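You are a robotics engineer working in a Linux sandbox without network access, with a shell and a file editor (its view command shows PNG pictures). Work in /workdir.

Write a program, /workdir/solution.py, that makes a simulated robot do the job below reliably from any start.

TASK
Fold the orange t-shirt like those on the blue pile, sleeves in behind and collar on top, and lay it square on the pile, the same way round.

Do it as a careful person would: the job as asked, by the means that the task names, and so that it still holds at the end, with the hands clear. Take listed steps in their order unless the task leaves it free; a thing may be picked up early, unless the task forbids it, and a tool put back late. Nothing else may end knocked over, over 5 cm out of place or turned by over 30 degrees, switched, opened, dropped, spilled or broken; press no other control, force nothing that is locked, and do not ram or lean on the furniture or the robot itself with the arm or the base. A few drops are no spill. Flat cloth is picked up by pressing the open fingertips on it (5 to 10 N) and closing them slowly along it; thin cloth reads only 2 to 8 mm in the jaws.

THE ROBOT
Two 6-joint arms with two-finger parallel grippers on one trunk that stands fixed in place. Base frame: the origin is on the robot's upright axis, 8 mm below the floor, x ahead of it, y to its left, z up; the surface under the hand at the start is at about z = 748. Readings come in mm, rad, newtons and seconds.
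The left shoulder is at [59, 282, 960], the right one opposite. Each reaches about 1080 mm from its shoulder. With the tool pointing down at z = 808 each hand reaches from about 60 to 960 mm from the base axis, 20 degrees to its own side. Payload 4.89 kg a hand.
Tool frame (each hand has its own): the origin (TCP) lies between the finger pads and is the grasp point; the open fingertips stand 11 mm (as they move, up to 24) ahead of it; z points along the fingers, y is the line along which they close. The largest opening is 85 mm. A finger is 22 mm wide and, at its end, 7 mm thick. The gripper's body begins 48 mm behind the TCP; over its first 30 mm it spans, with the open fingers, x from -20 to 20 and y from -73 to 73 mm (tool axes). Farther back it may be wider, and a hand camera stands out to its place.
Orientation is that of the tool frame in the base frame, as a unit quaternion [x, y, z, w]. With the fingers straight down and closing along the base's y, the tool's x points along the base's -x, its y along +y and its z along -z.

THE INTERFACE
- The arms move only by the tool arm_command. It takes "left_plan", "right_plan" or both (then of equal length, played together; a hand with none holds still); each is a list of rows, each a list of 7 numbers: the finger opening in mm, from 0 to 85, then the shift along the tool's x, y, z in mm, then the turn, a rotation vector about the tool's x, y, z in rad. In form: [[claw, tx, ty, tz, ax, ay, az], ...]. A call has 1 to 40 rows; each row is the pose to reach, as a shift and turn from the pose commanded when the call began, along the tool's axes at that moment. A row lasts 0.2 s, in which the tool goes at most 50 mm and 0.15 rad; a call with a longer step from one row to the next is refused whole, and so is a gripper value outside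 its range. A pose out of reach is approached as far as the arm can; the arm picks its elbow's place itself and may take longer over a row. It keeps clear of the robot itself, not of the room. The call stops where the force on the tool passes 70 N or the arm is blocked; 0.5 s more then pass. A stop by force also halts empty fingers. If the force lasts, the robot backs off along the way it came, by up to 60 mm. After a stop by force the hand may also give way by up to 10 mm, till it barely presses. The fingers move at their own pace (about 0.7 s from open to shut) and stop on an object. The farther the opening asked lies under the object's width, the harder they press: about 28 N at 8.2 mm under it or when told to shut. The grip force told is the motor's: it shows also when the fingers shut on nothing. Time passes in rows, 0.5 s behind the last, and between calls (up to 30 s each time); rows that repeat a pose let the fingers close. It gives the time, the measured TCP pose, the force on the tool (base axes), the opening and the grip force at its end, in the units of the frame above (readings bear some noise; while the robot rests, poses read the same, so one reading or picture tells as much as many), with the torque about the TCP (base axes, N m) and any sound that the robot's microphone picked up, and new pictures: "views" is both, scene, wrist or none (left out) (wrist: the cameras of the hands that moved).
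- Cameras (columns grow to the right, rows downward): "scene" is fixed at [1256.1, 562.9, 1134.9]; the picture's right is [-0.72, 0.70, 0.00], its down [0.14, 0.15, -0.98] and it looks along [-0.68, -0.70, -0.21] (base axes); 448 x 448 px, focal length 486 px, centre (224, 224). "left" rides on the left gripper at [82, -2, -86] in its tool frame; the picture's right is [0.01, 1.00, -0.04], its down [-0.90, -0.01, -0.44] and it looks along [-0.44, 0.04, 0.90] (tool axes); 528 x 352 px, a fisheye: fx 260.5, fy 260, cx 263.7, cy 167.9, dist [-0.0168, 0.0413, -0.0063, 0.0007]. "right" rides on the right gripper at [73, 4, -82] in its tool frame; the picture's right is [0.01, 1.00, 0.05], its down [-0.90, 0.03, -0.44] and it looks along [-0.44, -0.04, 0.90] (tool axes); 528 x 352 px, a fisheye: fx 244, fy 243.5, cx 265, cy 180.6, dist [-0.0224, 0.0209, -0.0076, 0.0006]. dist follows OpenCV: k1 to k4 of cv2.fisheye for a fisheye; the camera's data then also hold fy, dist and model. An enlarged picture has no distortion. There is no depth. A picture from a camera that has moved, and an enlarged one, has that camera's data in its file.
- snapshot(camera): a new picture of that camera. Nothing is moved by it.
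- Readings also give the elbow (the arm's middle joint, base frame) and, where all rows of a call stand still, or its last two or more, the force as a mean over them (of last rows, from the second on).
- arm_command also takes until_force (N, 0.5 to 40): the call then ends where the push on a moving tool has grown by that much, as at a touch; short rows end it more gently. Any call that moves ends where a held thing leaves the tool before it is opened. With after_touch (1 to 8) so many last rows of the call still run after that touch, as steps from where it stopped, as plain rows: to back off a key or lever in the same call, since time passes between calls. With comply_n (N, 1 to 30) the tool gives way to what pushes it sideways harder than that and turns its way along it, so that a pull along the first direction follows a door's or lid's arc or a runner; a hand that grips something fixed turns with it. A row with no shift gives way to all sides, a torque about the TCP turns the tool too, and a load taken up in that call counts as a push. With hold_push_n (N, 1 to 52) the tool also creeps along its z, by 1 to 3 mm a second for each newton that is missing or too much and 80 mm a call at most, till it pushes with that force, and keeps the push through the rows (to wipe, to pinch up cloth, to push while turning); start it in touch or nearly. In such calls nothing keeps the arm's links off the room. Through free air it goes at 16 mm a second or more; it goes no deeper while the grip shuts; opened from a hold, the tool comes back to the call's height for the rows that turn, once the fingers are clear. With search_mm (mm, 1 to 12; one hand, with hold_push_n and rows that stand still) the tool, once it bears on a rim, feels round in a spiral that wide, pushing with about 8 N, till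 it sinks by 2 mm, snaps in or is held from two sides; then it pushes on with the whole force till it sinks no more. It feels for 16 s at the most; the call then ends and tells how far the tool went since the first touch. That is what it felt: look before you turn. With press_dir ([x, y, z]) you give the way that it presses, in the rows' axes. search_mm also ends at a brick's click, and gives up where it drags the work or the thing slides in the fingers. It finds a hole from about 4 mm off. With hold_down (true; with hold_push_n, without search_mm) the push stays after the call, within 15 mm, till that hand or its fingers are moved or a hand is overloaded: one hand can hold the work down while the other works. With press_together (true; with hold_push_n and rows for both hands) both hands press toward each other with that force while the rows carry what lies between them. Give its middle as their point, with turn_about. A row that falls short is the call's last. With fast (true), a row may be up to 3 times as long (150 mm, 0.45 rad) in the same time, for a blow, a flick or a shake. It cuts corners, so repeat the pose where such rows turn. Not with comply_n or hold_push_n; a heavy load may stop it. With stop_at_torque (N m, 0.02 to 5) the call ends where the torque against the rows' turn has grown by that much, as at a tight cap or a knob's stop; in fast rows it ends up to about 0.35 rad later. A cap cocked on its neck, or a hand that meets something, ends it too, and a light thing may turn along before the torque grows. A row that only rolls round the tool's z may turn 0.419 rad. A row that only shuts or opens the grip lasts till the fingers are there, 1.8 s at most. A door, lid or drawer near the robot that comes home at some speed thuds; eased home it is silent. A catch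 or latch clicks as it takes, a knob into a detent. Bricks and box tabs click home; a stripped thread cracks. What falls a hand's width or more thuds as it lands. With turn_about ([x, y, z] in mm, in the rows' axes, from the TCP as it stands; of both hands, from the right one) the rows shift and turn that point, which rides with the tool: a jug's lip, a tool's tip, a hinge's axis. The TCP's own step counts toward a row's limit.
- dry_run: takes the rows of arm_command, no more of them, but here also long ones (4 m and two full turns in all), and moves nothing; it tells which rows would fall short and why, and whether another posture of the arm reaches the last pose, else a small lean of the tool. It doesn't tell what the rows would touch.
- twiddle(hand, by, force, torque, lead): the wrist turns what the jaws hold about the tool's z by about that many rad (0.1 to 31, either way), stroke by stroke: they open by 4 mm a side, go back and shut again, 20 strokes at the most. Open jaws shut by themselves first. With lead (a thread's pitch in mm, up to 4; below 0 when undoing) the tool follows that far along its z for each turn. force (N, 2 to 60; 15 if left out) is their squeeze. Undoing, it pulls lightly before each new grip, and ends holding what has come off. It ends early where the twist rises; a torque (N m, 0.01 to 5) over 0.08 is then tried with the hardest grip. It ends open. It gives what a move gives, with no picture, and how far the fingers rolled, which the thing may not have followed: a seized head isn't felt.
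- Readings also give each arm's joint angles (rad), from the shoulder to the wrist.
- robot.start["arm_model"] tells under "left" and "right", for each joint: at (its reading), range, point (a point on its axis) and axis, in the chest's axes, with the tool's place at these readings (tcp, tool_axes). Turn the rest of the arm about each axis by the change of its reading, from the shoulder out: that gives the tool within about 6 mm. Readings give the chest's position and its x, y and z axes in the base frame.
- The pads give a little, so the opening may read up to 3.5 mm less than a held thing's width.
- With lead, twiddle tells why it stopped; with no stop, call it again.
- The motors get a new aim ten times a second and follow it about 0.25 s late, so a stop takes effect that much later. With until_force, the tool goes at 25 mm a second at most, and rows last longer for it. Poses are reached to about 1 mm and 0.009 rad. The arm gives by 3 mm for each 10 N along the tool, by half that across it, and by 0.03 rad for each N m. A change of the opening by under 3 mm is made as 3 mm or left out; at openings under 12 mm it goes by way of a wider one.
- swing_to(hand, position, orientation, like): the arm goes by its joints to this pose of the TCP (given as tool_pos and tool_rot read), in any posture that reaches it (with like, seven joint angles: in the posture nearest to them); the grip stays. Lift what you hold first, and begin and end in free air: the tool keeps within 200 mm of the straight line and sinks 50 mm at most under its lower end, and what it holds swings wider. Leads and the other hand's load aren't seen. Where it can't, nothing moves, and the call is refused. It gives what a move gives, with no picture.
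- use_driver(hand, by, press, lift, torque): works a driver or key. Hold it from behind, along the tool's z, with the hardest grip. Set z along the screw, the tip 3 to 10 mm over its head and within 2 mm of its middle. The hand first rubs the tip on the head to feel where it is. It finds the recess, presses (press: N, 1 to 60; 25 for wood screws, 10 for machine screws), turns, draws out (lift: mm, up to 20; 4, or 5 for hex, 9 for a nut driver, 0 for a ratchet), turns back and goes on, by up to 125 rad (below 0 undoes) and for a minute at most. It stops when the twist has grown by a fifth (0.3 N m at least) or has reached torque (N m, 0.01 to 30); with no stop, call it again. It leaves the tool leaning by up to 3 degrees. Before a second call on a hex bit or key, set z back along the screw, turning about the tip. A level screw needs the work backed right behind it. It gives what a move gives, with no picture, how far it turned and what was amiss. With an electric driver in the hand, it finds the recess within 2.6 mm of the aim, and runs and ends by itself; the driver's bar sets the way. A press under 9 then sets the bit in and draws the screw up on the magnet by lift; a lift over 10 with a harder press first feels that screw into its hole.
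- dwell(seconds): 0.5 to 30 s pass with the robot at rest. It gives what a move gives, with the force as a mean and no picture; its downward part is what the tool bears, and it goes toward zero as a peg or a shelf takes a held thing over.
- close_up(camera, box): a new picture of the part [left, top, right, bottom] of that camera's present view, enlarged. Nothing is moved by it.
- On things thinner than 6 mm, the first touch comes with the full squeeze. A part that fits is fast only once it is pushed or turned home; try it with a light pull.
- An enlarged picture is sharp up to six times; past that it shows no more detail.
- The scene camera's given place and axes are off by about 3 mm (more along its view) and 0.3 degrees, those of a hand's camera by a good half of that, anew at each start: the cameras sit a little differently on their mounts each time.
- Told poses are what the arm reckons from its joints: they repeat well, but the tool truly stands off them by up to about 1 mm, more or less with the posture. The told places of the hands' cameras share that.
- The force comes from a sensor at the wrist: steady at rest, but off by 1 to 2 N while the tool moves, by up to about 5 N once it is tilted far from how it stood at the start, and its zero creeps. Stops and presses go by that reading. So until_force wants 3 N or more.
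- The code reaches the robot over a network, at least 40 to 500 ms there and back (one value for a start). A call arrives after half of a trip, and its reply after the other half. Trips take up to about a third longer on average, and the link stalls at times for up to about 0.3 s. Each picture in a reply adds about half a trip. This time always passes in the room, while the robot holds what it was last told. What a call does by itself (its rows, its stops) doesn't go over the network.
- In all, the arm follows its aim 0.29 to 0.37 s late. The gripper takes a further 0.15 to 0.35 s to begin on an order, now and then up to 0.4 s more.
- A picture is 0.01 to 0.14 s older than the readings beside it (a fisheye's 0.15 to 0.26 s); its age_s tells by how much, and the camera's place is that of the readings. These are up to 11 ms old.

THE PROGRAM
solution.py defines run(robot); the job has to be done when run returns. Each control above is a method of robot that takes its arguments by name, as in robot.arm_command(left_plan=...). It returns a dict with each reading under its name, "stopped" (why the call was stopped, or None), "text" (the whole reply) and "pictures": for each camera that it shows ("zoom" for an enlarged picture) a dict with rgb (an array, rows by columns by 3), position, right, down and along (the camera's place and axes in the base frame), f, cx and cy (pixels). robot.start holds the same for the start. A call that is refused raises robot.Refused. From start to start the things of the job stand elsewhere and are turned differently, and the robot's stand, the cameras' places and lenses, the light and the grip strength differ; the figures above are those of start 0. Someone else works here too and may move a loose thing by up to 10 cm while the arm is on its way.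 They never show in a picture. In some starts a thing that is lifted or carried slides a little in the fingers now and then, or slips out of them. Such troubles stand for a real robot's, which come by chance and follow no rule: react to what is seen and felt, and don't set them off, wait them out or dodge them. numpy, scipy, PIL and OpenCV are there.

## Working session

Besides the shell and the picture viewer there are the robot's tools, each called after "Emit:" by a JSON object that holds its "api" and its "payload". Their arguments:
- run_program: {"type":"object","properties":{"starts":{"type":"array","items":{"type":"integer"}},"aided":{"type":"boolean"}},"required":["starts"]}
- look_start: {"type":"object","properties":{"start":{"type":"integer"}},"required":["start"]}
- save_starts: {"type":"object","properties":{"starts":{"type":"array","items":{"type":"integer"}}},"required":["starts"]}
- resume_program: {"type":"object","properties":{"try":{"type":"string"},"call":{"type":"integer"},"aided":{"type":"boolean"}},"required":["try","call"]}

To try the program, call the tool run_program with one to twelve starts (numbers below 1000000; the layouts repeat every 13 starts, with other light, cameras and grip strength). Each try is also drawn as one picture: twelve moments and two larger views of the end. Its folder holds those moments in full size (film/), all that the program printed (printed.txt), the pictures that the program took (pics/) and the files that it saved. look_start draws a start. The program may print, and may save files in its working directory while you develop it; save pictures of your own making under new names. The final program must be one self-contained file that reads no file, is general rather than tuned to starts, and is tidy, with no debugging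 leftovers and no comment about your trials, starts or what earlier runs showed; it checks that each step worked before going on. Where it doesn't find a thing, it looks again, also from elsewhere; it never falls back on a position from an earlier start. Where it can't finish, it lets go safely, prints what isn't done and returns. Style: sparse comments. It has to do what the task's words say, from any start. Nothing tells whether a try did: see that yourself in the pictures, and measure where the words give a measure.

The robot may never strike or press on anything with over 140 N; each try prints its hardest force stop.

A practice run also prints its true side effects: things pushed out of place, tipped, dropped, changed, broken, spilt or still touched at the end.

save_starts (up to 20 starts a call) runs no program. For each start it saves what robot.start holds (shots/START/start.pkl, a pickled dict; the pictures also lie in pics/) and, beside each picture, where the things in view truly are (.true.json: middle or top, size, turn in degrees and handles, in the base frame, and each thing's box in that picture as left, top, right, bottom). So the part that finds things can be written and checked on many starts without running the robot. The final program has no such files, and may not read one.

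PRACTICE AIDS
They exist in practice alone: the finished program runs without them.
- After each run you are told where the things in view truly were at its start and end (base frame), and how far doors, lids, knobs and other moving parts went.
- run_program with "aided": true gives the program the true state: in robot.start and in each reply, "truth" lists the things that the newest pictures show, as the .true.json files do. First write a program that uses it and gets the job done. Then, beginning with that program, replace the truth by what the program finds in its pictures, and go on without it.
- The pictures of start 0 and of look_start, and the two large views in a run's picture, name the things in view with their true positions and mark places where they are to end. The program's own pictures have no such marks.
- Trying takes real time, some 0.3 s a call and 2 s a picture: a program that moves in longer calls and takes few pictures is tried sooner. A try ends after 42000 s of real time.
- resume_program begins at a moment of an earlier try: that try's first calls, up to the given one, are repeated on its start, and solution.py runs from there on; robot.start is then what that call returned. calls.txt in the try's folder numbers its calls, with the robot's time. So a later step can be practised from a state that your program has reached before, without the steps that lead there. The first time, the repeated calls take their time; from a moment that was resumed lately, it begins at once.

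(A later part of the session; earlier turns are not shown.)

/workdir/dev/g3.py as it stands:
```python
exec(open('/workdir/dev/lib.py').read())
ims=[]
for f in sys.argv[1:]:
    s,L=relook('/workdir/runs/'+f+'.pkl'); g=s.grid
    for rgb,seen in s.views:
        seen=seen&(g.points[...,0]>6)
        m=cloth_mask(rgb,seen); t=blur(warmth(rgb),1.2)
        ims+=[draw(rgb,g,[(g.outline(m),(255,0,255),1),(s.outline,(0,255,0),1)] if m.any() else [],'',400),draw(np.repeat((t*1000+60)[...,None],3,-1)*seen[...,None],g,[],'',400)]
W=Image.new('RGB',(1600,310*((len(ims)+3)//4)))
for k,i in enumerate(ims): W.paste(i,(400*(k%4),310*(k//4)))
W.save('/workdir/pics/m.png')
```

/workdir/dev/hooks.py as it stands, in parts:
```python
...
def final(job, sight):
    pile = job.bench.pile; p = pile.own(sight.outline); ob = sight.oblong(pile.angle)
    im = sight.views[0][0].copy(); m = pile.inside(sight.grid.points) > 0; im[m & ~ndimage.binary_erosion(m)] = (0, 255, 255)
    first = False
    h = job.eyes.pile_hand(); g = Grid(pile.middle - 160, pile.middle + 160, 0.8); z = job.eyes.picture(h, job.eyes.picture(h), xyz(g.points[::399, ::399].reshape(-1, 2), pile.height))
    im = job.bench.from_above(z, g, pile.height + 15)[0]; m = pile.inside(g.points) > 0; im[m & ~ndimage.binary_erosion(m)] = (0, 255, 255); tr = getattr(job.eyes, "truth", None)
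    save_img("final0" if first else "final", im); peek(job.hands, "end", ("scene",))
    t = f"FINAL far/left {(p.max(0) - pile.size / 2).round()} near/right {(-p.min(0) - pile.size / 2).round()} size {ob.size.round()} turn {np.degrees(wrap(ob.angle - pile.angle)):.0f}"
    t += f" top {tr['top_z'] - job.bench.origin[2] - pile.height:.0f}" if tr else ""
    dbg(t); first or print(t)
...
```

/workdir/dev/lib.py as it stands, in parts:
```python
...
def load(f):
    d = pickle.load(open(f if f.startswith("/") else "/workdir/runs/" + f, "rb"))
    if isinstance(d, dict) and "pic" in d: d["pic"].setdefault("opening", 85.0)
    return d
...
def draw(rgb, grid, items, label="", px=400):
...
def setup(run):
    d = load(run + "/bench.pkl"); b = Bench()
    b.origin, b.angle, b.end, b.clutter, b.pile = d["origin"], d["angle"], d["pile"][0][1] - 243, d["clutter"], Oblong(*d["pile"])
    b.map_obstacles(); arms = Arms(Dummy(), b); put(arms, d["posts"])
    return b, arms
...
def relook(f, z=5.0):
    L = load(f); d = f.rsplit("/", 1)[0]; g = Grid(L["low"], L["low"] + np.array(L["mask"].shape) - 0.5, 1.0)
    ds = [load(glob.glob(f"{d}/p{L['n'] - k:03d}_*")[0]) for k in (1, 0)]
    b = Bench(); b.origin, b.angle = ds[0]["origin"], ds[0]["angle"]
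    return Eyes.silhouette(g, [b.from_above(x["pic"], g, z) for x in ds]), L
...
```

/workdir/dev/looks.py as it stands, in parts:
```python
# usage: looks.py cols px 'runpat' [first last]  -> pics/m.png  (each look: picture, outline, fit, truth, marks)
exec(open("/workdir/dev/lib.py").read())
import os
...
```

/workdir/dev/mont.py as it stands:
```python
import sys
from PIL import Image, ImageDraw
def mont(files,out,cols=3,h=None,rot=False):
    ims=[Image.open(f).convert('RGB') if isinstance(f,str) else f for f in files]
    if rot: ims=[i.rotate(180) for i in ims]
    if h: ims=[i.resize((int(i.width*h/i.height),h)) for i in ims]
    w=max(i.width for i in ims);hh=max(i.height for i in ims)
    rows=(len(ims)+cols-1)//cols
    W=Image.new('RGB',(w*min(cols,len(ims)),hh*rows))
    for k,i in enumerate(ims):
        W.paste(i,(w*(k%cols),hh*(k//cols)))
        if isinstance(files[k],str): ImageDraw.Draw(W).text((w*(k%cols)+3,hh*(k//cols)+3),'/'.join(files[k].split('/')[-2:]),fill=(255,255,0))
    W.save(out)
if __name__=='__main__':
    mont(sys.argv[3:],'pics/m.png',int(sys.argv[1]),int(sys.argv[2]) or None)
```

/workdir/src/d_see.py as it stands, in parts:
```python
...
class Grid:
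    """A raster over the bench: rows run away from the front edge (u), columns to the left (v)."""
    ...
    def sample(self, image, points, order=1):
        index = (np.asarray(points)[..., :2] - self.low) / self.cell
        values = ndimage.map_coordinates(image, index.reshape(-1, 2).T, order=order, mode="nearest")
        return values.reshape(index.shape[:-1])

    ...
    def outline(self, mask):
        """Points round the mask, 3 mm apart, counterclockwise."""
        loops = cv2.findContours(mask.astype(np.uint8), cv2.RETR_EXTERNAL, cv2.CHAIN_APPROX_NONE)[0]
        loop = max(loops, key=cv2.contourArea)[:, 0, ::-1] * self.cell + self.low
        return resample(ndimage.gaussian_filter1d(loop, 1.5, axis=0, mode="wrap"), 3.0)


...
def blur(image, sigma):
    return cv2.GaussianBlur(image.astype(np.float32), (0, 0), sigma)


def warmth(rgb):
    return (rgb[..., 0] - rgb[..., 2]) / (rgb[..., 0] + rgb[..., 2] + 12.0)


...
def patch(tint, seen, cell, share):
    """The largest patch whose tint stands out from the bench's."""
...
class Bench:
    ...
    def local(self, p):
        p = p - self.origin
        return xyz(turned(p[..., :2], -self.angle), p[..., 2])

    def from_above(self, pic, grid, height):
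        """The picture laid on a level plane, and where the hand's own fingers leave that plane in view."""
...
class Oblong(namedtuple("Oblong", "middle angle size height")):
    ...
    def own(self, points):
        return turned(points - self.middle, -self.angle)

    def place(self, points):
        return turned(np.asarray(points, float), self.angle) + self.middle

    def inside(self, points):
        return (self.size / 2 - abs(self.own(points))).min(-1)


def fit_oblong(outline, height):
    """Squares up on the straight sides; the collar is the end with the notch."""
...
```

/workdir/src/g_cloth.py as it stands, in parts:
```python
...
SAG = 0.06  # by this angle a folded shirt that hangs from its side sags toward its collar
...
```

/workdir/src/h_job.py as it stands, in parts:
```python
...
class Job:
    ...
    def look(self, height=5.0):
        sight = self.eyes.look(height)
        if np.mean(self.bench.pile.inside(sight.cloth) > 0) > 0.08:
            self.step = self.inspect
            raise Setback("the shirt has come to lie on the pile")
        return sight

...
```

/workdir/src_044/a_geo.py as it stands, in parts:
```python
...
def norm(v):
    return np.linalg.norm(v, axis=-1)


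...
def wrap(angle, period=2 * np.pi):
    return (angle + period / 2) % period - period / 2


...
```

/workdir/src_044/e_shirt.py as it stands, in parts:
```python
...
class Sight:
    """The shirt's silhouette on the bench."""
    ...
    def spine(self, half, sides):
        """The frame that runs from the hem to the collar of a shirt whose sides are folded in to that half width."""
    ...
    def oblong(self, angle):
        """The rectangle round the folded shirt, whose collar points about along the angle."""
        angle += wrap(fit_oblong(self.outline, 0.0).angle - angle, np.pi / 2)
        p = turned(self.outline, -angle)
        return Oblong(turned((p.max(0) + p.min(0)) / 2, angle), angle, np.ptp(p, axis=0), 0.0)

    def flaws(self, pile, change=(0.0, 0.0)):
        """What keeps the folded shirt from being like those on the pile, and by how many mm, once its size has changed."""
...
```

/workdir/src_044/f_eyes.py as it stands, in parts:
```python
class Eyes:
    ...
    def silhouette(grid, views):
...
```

View /workdir/pics/m.png

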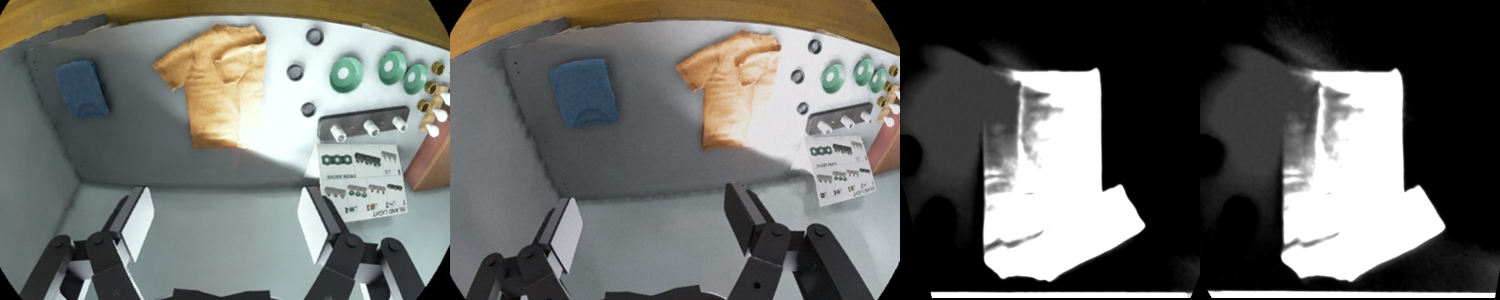

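```bash
cd /workdir
python3 dev/looks.py 9 172 '044_start1001' 2 99 && echo ok
```

```text
ok
```

View /workdir/pics/m.png

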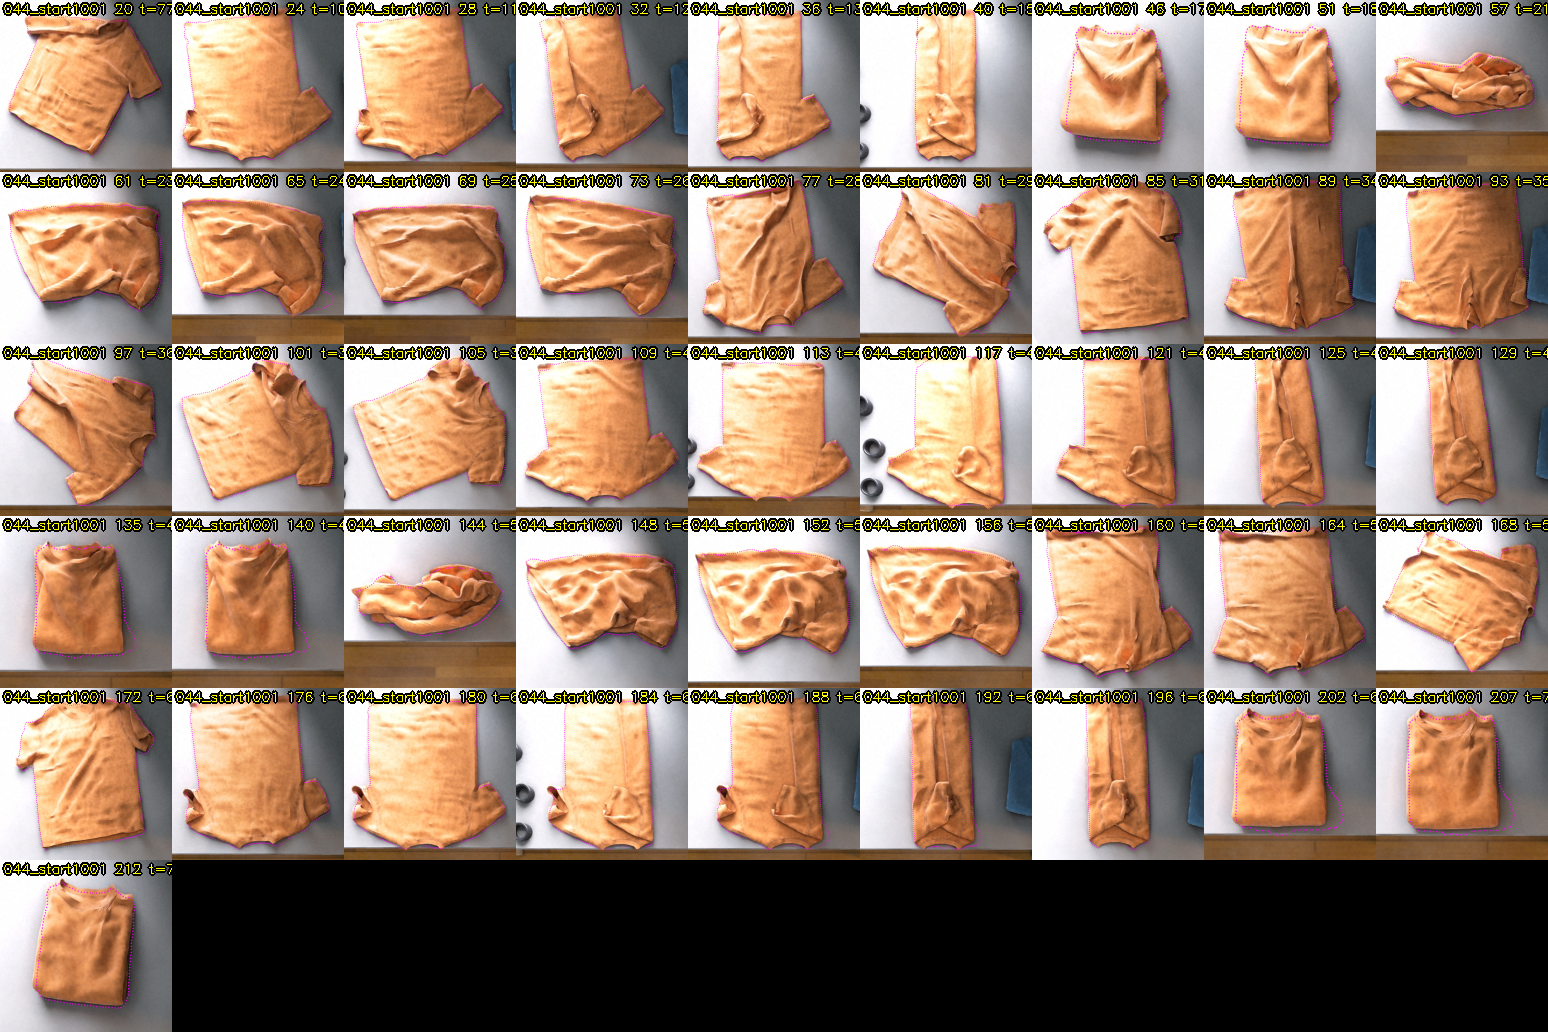

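```bash
cd /workdir
cat > dev/piles.py <<'E'
# piles.py RUNPAT : each look at the shirt on the pile, measured against the pile as seen before
exec(open('/workdir/dev/lib.py').read())
T=[]; PX=int(sys.argv[2]) if len(sys.argv)>2 else 215
for d in [d for p in sys.argv[1].split(',') for d in sorted(glob.glob('/workdir/runs/'+p))]:
    b,_=setup(d.split('/')[-1]); fs=sorted(glob.glob(d+'/p[0-9]*.pkl'))
    for k,f in enumerate(fs):
        if '_z' in f or k<6: continue
        p=load(f)['pic']; t=b.local(p['tcp'])
        if not 380<t[2]<460: continue
        g=Grid(b.pile.middle-260,b.pile.middle+260,1.0); rgb,seen=b.from_above(p,g,b.pile.height-5)
        if blur(warmth(rgb),9)[260,260]<0:
            b.pile=fit_oblong(g.outline(patch(-blur(warmth(rgb),1),seen&(g.points[...,0]>0),1.0,0.5)),b.pile.height); continue
        s=Eyes.silhouette(g,[b.from_above(p,g,b.pile.height+18)]); o=b.pile.own(s.outline); ob=s.oblong(b.pile.angle); I=lambda x:np.round(x).astype(int).tolist()
        print(d.split('start')[1],k+1,'pile',I(b.pile.size),'size',I(ob.size),'far/left',I(o.max(0)-b.pile.size/2),'near/right',I(-o.min(0)-b.pile.size/2),'turn',I(np.degrees(wrap(ob.angle-b.pile.angle))),{a:I(v) for a,v in s.flaws(b.pile).items()})
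        g=Grid(b.pile.middle-150,b.pile.middle+150,1.0); im=b.from_above(p,g,b.pile.height+18)[0]; im*=min(2,200/np.percentile(im[...,0],90))
        T.append(draw(im,g,[(b.pile.place(b.pile.size/2*[(1,1),(1,-1),(-1,1),(-1,-1)]),(0,255,255),3)],f"{d.split('start')[1]}/{k+1}",PX))
mont(T,'/workdir/pics/m.png',min(7,len(T)))
E
python3 dev/piles.py '044*' && cp pics/m.png pics/f.png; python3 dev/looks.py 8 190 '044_start1003,044_start1009,044_start1012' 2 10 && echo ok
```

```text
1001 52 pile [218, 183] size [220, 280] far/left [2, 107] near/right [9, 10] turn 36 {'it is too large': 72, 'it is not square': 23, 'something sticks out': 4, 'its collar is off the middle': 28}
1001 213 pile [218, 184] size [225, 188] far/left [9, 6] near/right [-1, -1] turn -1 {}
1002 44 pile [218, 183] size [222, 195] far/left [6, 7] near/right [0, 4] turn 1 {}
1003 44 pile [217, 180] size [228, 195] far/left [1, 13] near/right [8, -1] turn 7 {'it is not square': 1, 'something sticks out': 0}
1005 53 pile [218, 183] size [217, 204] far/left [-7, 21] near/right [4, -1] turn 3 {}
1006 44 pile [218, 183] size [229, 195] far/left [0, 7] near/right [11, 5] turn 0 {}
1007 48 pile [217, 182] size [224, 200] far/left [3, 14] near/right [2, 2] turn 6 {}
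1008 52 pile [217, 182] size [226, 177] far/left [4, 4] near/right [4, -8] turn 2 {}
1009 48 pile [220, 187] size [220, 210] far/left [-7, 34] near/right [10, 6] turn 12 {}
1009 117 pile [220, 186] size [220, 209] far/left [-6, 24] near/right [5, -1] turn 1 {'something sticks out': 2}
1010 53 pile [220, 180] size [221, 197] far/left [1, 20] near/right [10, 6] turn 7 {}
1011 57 pile [221, 186] size [236, 179] far/left [12, -3] near/right [5, 1] turn -2 {}
1012 44 pile [217, 183] size [212, 215] far/left [-2, 15] near/right [0, 10] turn 7 {'it is too large': 7, 'its collar is off the middle': 1}
1012 113 pile [217, 182] size [218, 178] far/left [-13, 14] near/right [12, -12] turn 6 {}
ok
```

View /workdir/pics/f.png

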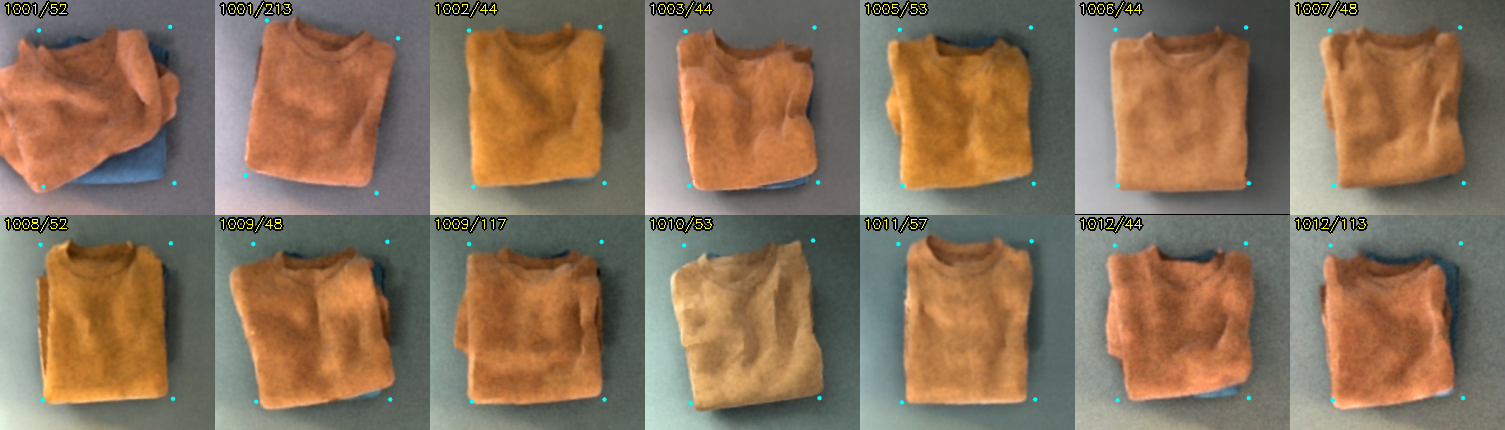

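View /workdir/pics/m.png

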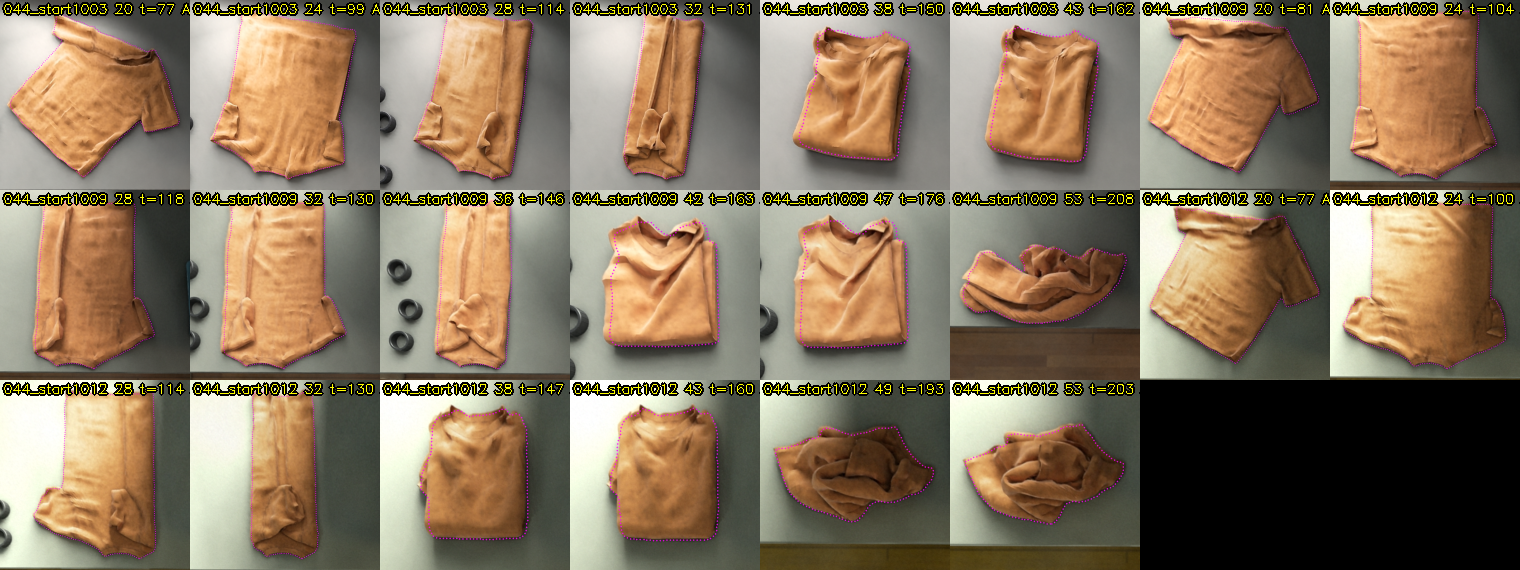

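```bash
cd /workdir
cat > dev/sleeves.py <<'E'
exec(open('/workdir/dev/lib.py').read())
I=lambda x:np.round(x).astype(int).tolist()
for d in [d for p in sys.argv[1].split(',') for d in sorted(glob.glob('/workdir/runs/'+p))]:
    L=open(d+'/log.txt').read().split('\n'); b,_=setup(d.split('/')[-1])
    ks=[i for i,l in enumerate(L) if l.startswith('MARK half')][:1]
    for k in ks:
        def K(l):
            K=load(f"{d}/look{int(l.split()[1]):03d}.pkl"); return K,Sight(Grid(K["low"], K["low"] + np.array(K["mask"].shape) - 0.5, 1.0), K["mask"])
        A,s=K([l for l in L[:k] if l.startswith('LOOK')][-1]); f=s.spine(88,[1,-1]); t=f.own(A['truth'][2:4,:2])*[1,-1]
        js=[i for i in range(k) if L[i].startswith('MARK side')]; top=''
        if js:
            m=load(f"{d}/mark{int([l for l in L[:js[-1]] if l.startswith('LOOK')][-1].split()[1]):03d}.pkl")[0][-1][0]; top='R' if m[1,1]>m[0,1] else 'L'
        nx=[l for l in L[k:] if l.startswith('LOOK')]
        if not nx: continue
        B,s=K(nx[0]); pk=s.oblong(b.pile.angle); t2=pk.own(B['truth'][2:4,:2]); t3=None
        for x in sorted(glob.glob(d+'/p[0-9]*.pkl'))[B['n']:]:
            o=[o for o in load(x)['truth'] if o['name'][0]=='o']
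            if o and b.pile.inside(b.local(np.array(o[0]['centre'],float))[:2])>30: t3=I(b.pile.own(b.local(np.array(o[0]['own_corners'],float))[2:4,:2])[:,1]); break
        drag=norm(A['truth'][:2,:2].mean(0)-B['truth'][:2,:2].mean(0))
        print(d[-3:],'top',top,'R',I(t[0]),I(t2[0]),t3 and t3[0],'  L',I(t[1]),I(t2[1]),t3 and t3[1],'drag',I(drag))
E
python3 dev/sleeves.py '036*,041*,043*' | sed 's/, /,/g'
```

```text
117 top L R [-108,49] [12,46] 67   L [-132,1] [-6,-6] 10 drag 226
119 top L R [-118,16] [5,19] 25   L [-99,-43] [-37,42] 71 drag 197
121 top L R [-94,55] [30,31] 46   L [-97,-14] [-1,93] 101 drag 161
122 top L R [-107,51] [19,52] 50   L [-109,-51] [5,32] 35 drag 168
123 top L R [-74,-86] [42,-62] -65   L [-126,-35] [-36,50] 53 drag 142
124 top R R [-126,10] [16,33] 29   L [-101,-17] [-20,65] 65 drag 160
125 top R R [-109,40] [-120,37] None   L [-115,-22] [-113,-25] None drag 17
126 top L R [-110,24] [14,35] 47   L [-120,-54] [-51,61] 69 drag 219
127 top L R [-110,28] [9,43] 50   L [-115,-53] [-49,23] 32 drag 239
128 top L R [-94,43] [23,36] 43   L [-137,6] [16,90] 100 drag 162
129 top R R [-113,51] [-14,-65] -75   L [-125,3] [2,-11] -3 drag 157
143 top R R [-101,24] [-18,-88] -92   L [-84,33] [13,1] 9 drag 187
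145 top L R [-70,-20] [12,-52] -57   L [-105,1] [1,46] 56 drag 205
146 top R R [-111,68] [4,8] 14   L [-87,2] [29,-41] -40 drag 167
147 top L R [-102,19] [33,42] 41   L [-133,-65] [-48,30] 34 drag 156
148 top L R [-100,-24] [-3,-67] -73   L [-91,-10] [6,90] 105 drag 165
149 top L R [-96,20] [18,23] 18   L [-109,-27] [0,86] 92 drag 147
152 top L R [-106,34] [10,22] 40   L [-81,27] [41,15] 142 drag 239
153 top L R [-88,10] [19,27] 40   L [-94,28] [-23,36] 122 drag 217
154 top L R [-94,31] [-12,-66] -75   L [-83,35] [13,35] 47 drag 149
155 top R R [-119,45] [12,-37] -34   L [-117,-37] [13,-41] -39 drag 162
157 top L R [-97,28] [26,31] 37   L [-112,-50] [-41,13] 9 drag 228
159 top R R [-111,54] [23,55] 51   L [-97,-33] [34,-39] -43 drag 175
160 top L R [-101,41] [23,35] 38   L [-106,-44] [3,36] 35 drag 184
161 top L R [-82,5] [19,-84] -95   L [-126,-18] [-16,88] 94 drag 196
162 top L R [-92,48] [31,56] 44   L [-109,-24] [-4,58] 73 drag 150
163 top R R [-104,57] [16,46] 38   L [-83,-30] [32,-44] -52 drag 159
164 top R R [-114,51] [-1,-72] -80   L [-89,27] [24,2] 9 drag 159
165 top L R [-120,78] [12,69] 69   L [-105,-27] [-1,78] 83 drag 207
166 top L R [-106,3] [28,16] 8   L [-108,-46] [3,68] 73 drag 206
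167 top L R [-97,19] [22,-38] -53   L [-82,52] [-5,-7] -15 drag 180
168 top R R [-111,44] [27,39] 34   L [-105,-31] [20,-37] -38 drag 169
169 top L R [-112,32] [19,47] 37   L [-113,-72] [11,-54] -67 drag 283
170 top L R [-113,27] [15,37] 32   L [-102,-61] [1,53] 70 drag 269
```

```bash
cd /workdir
python3 dev/g3.py 044_start1001/look140 && python3 - <<'E'
exec(open('/workdir/dev/lib.py').read())
s,L=relook('/workdir/runs/044_start1001/look140.pkl',12.0)
for rgb,seen in s.views:
    T=blur(warmth(rgb),2); print([(int(s.grid.sample(rgb[...,0],q[None])[0]),round(float(s.grid.sample(T,q[None])[0]),2)) for q in s.middle+[(-70,-v) for v in (40,85,100,115,130,150,180,220)]])
E
```

```text
[(139, 0.48), (139, 0.46), (75, 0.04), (84, 0.02), (87, 0.0), (84, -0.0), (77, -0.02), (64, -0.04)]
[(209, 0.45), (80, 0.34), (98, 0.1), (112, 0.06), (114, 0.04), (114, 0.04), (111, 0.03), (103, 0.01)]
```

View /workdir/pics/m.png

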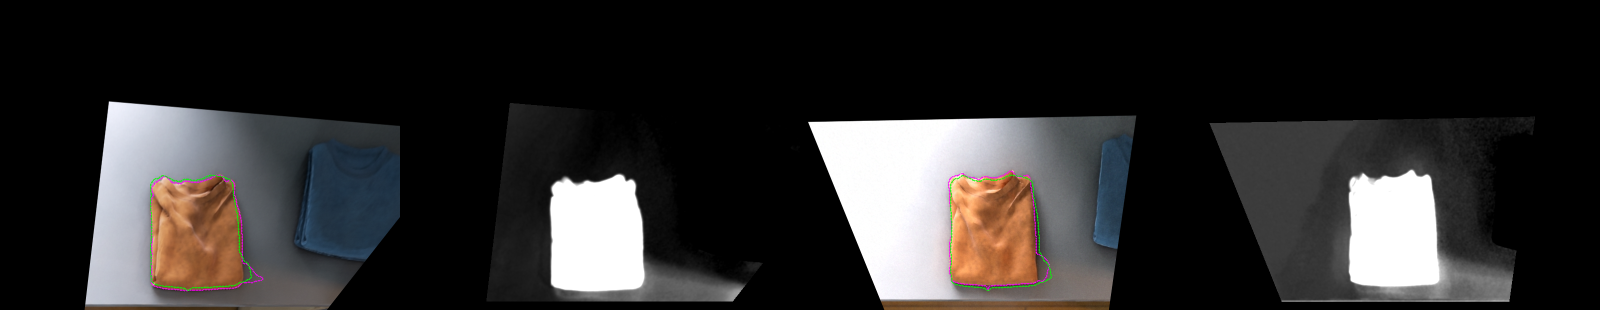

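```bash
cd /workdir; ls; wc -l src/*.py solution.py
```

```text
dev
fin.sh
final_044.py.txt
lg.sh
mk.sh
mv.sh
pics
runs
shots
solution.py
sp.sh
src
src_036
src_037
src_041
src_043
src_044
st.sh
start0
    66 src/a_geo.py
    52 src/b_kin.py
   217 src/c_arms.py
   190 src/d_see.py
   195 src/e_shirt.py
   183 src/f_eyes.py
   388 src/g_cloth.py
   305 src/h_job.py
  1580 solution.py
  3176 total
```

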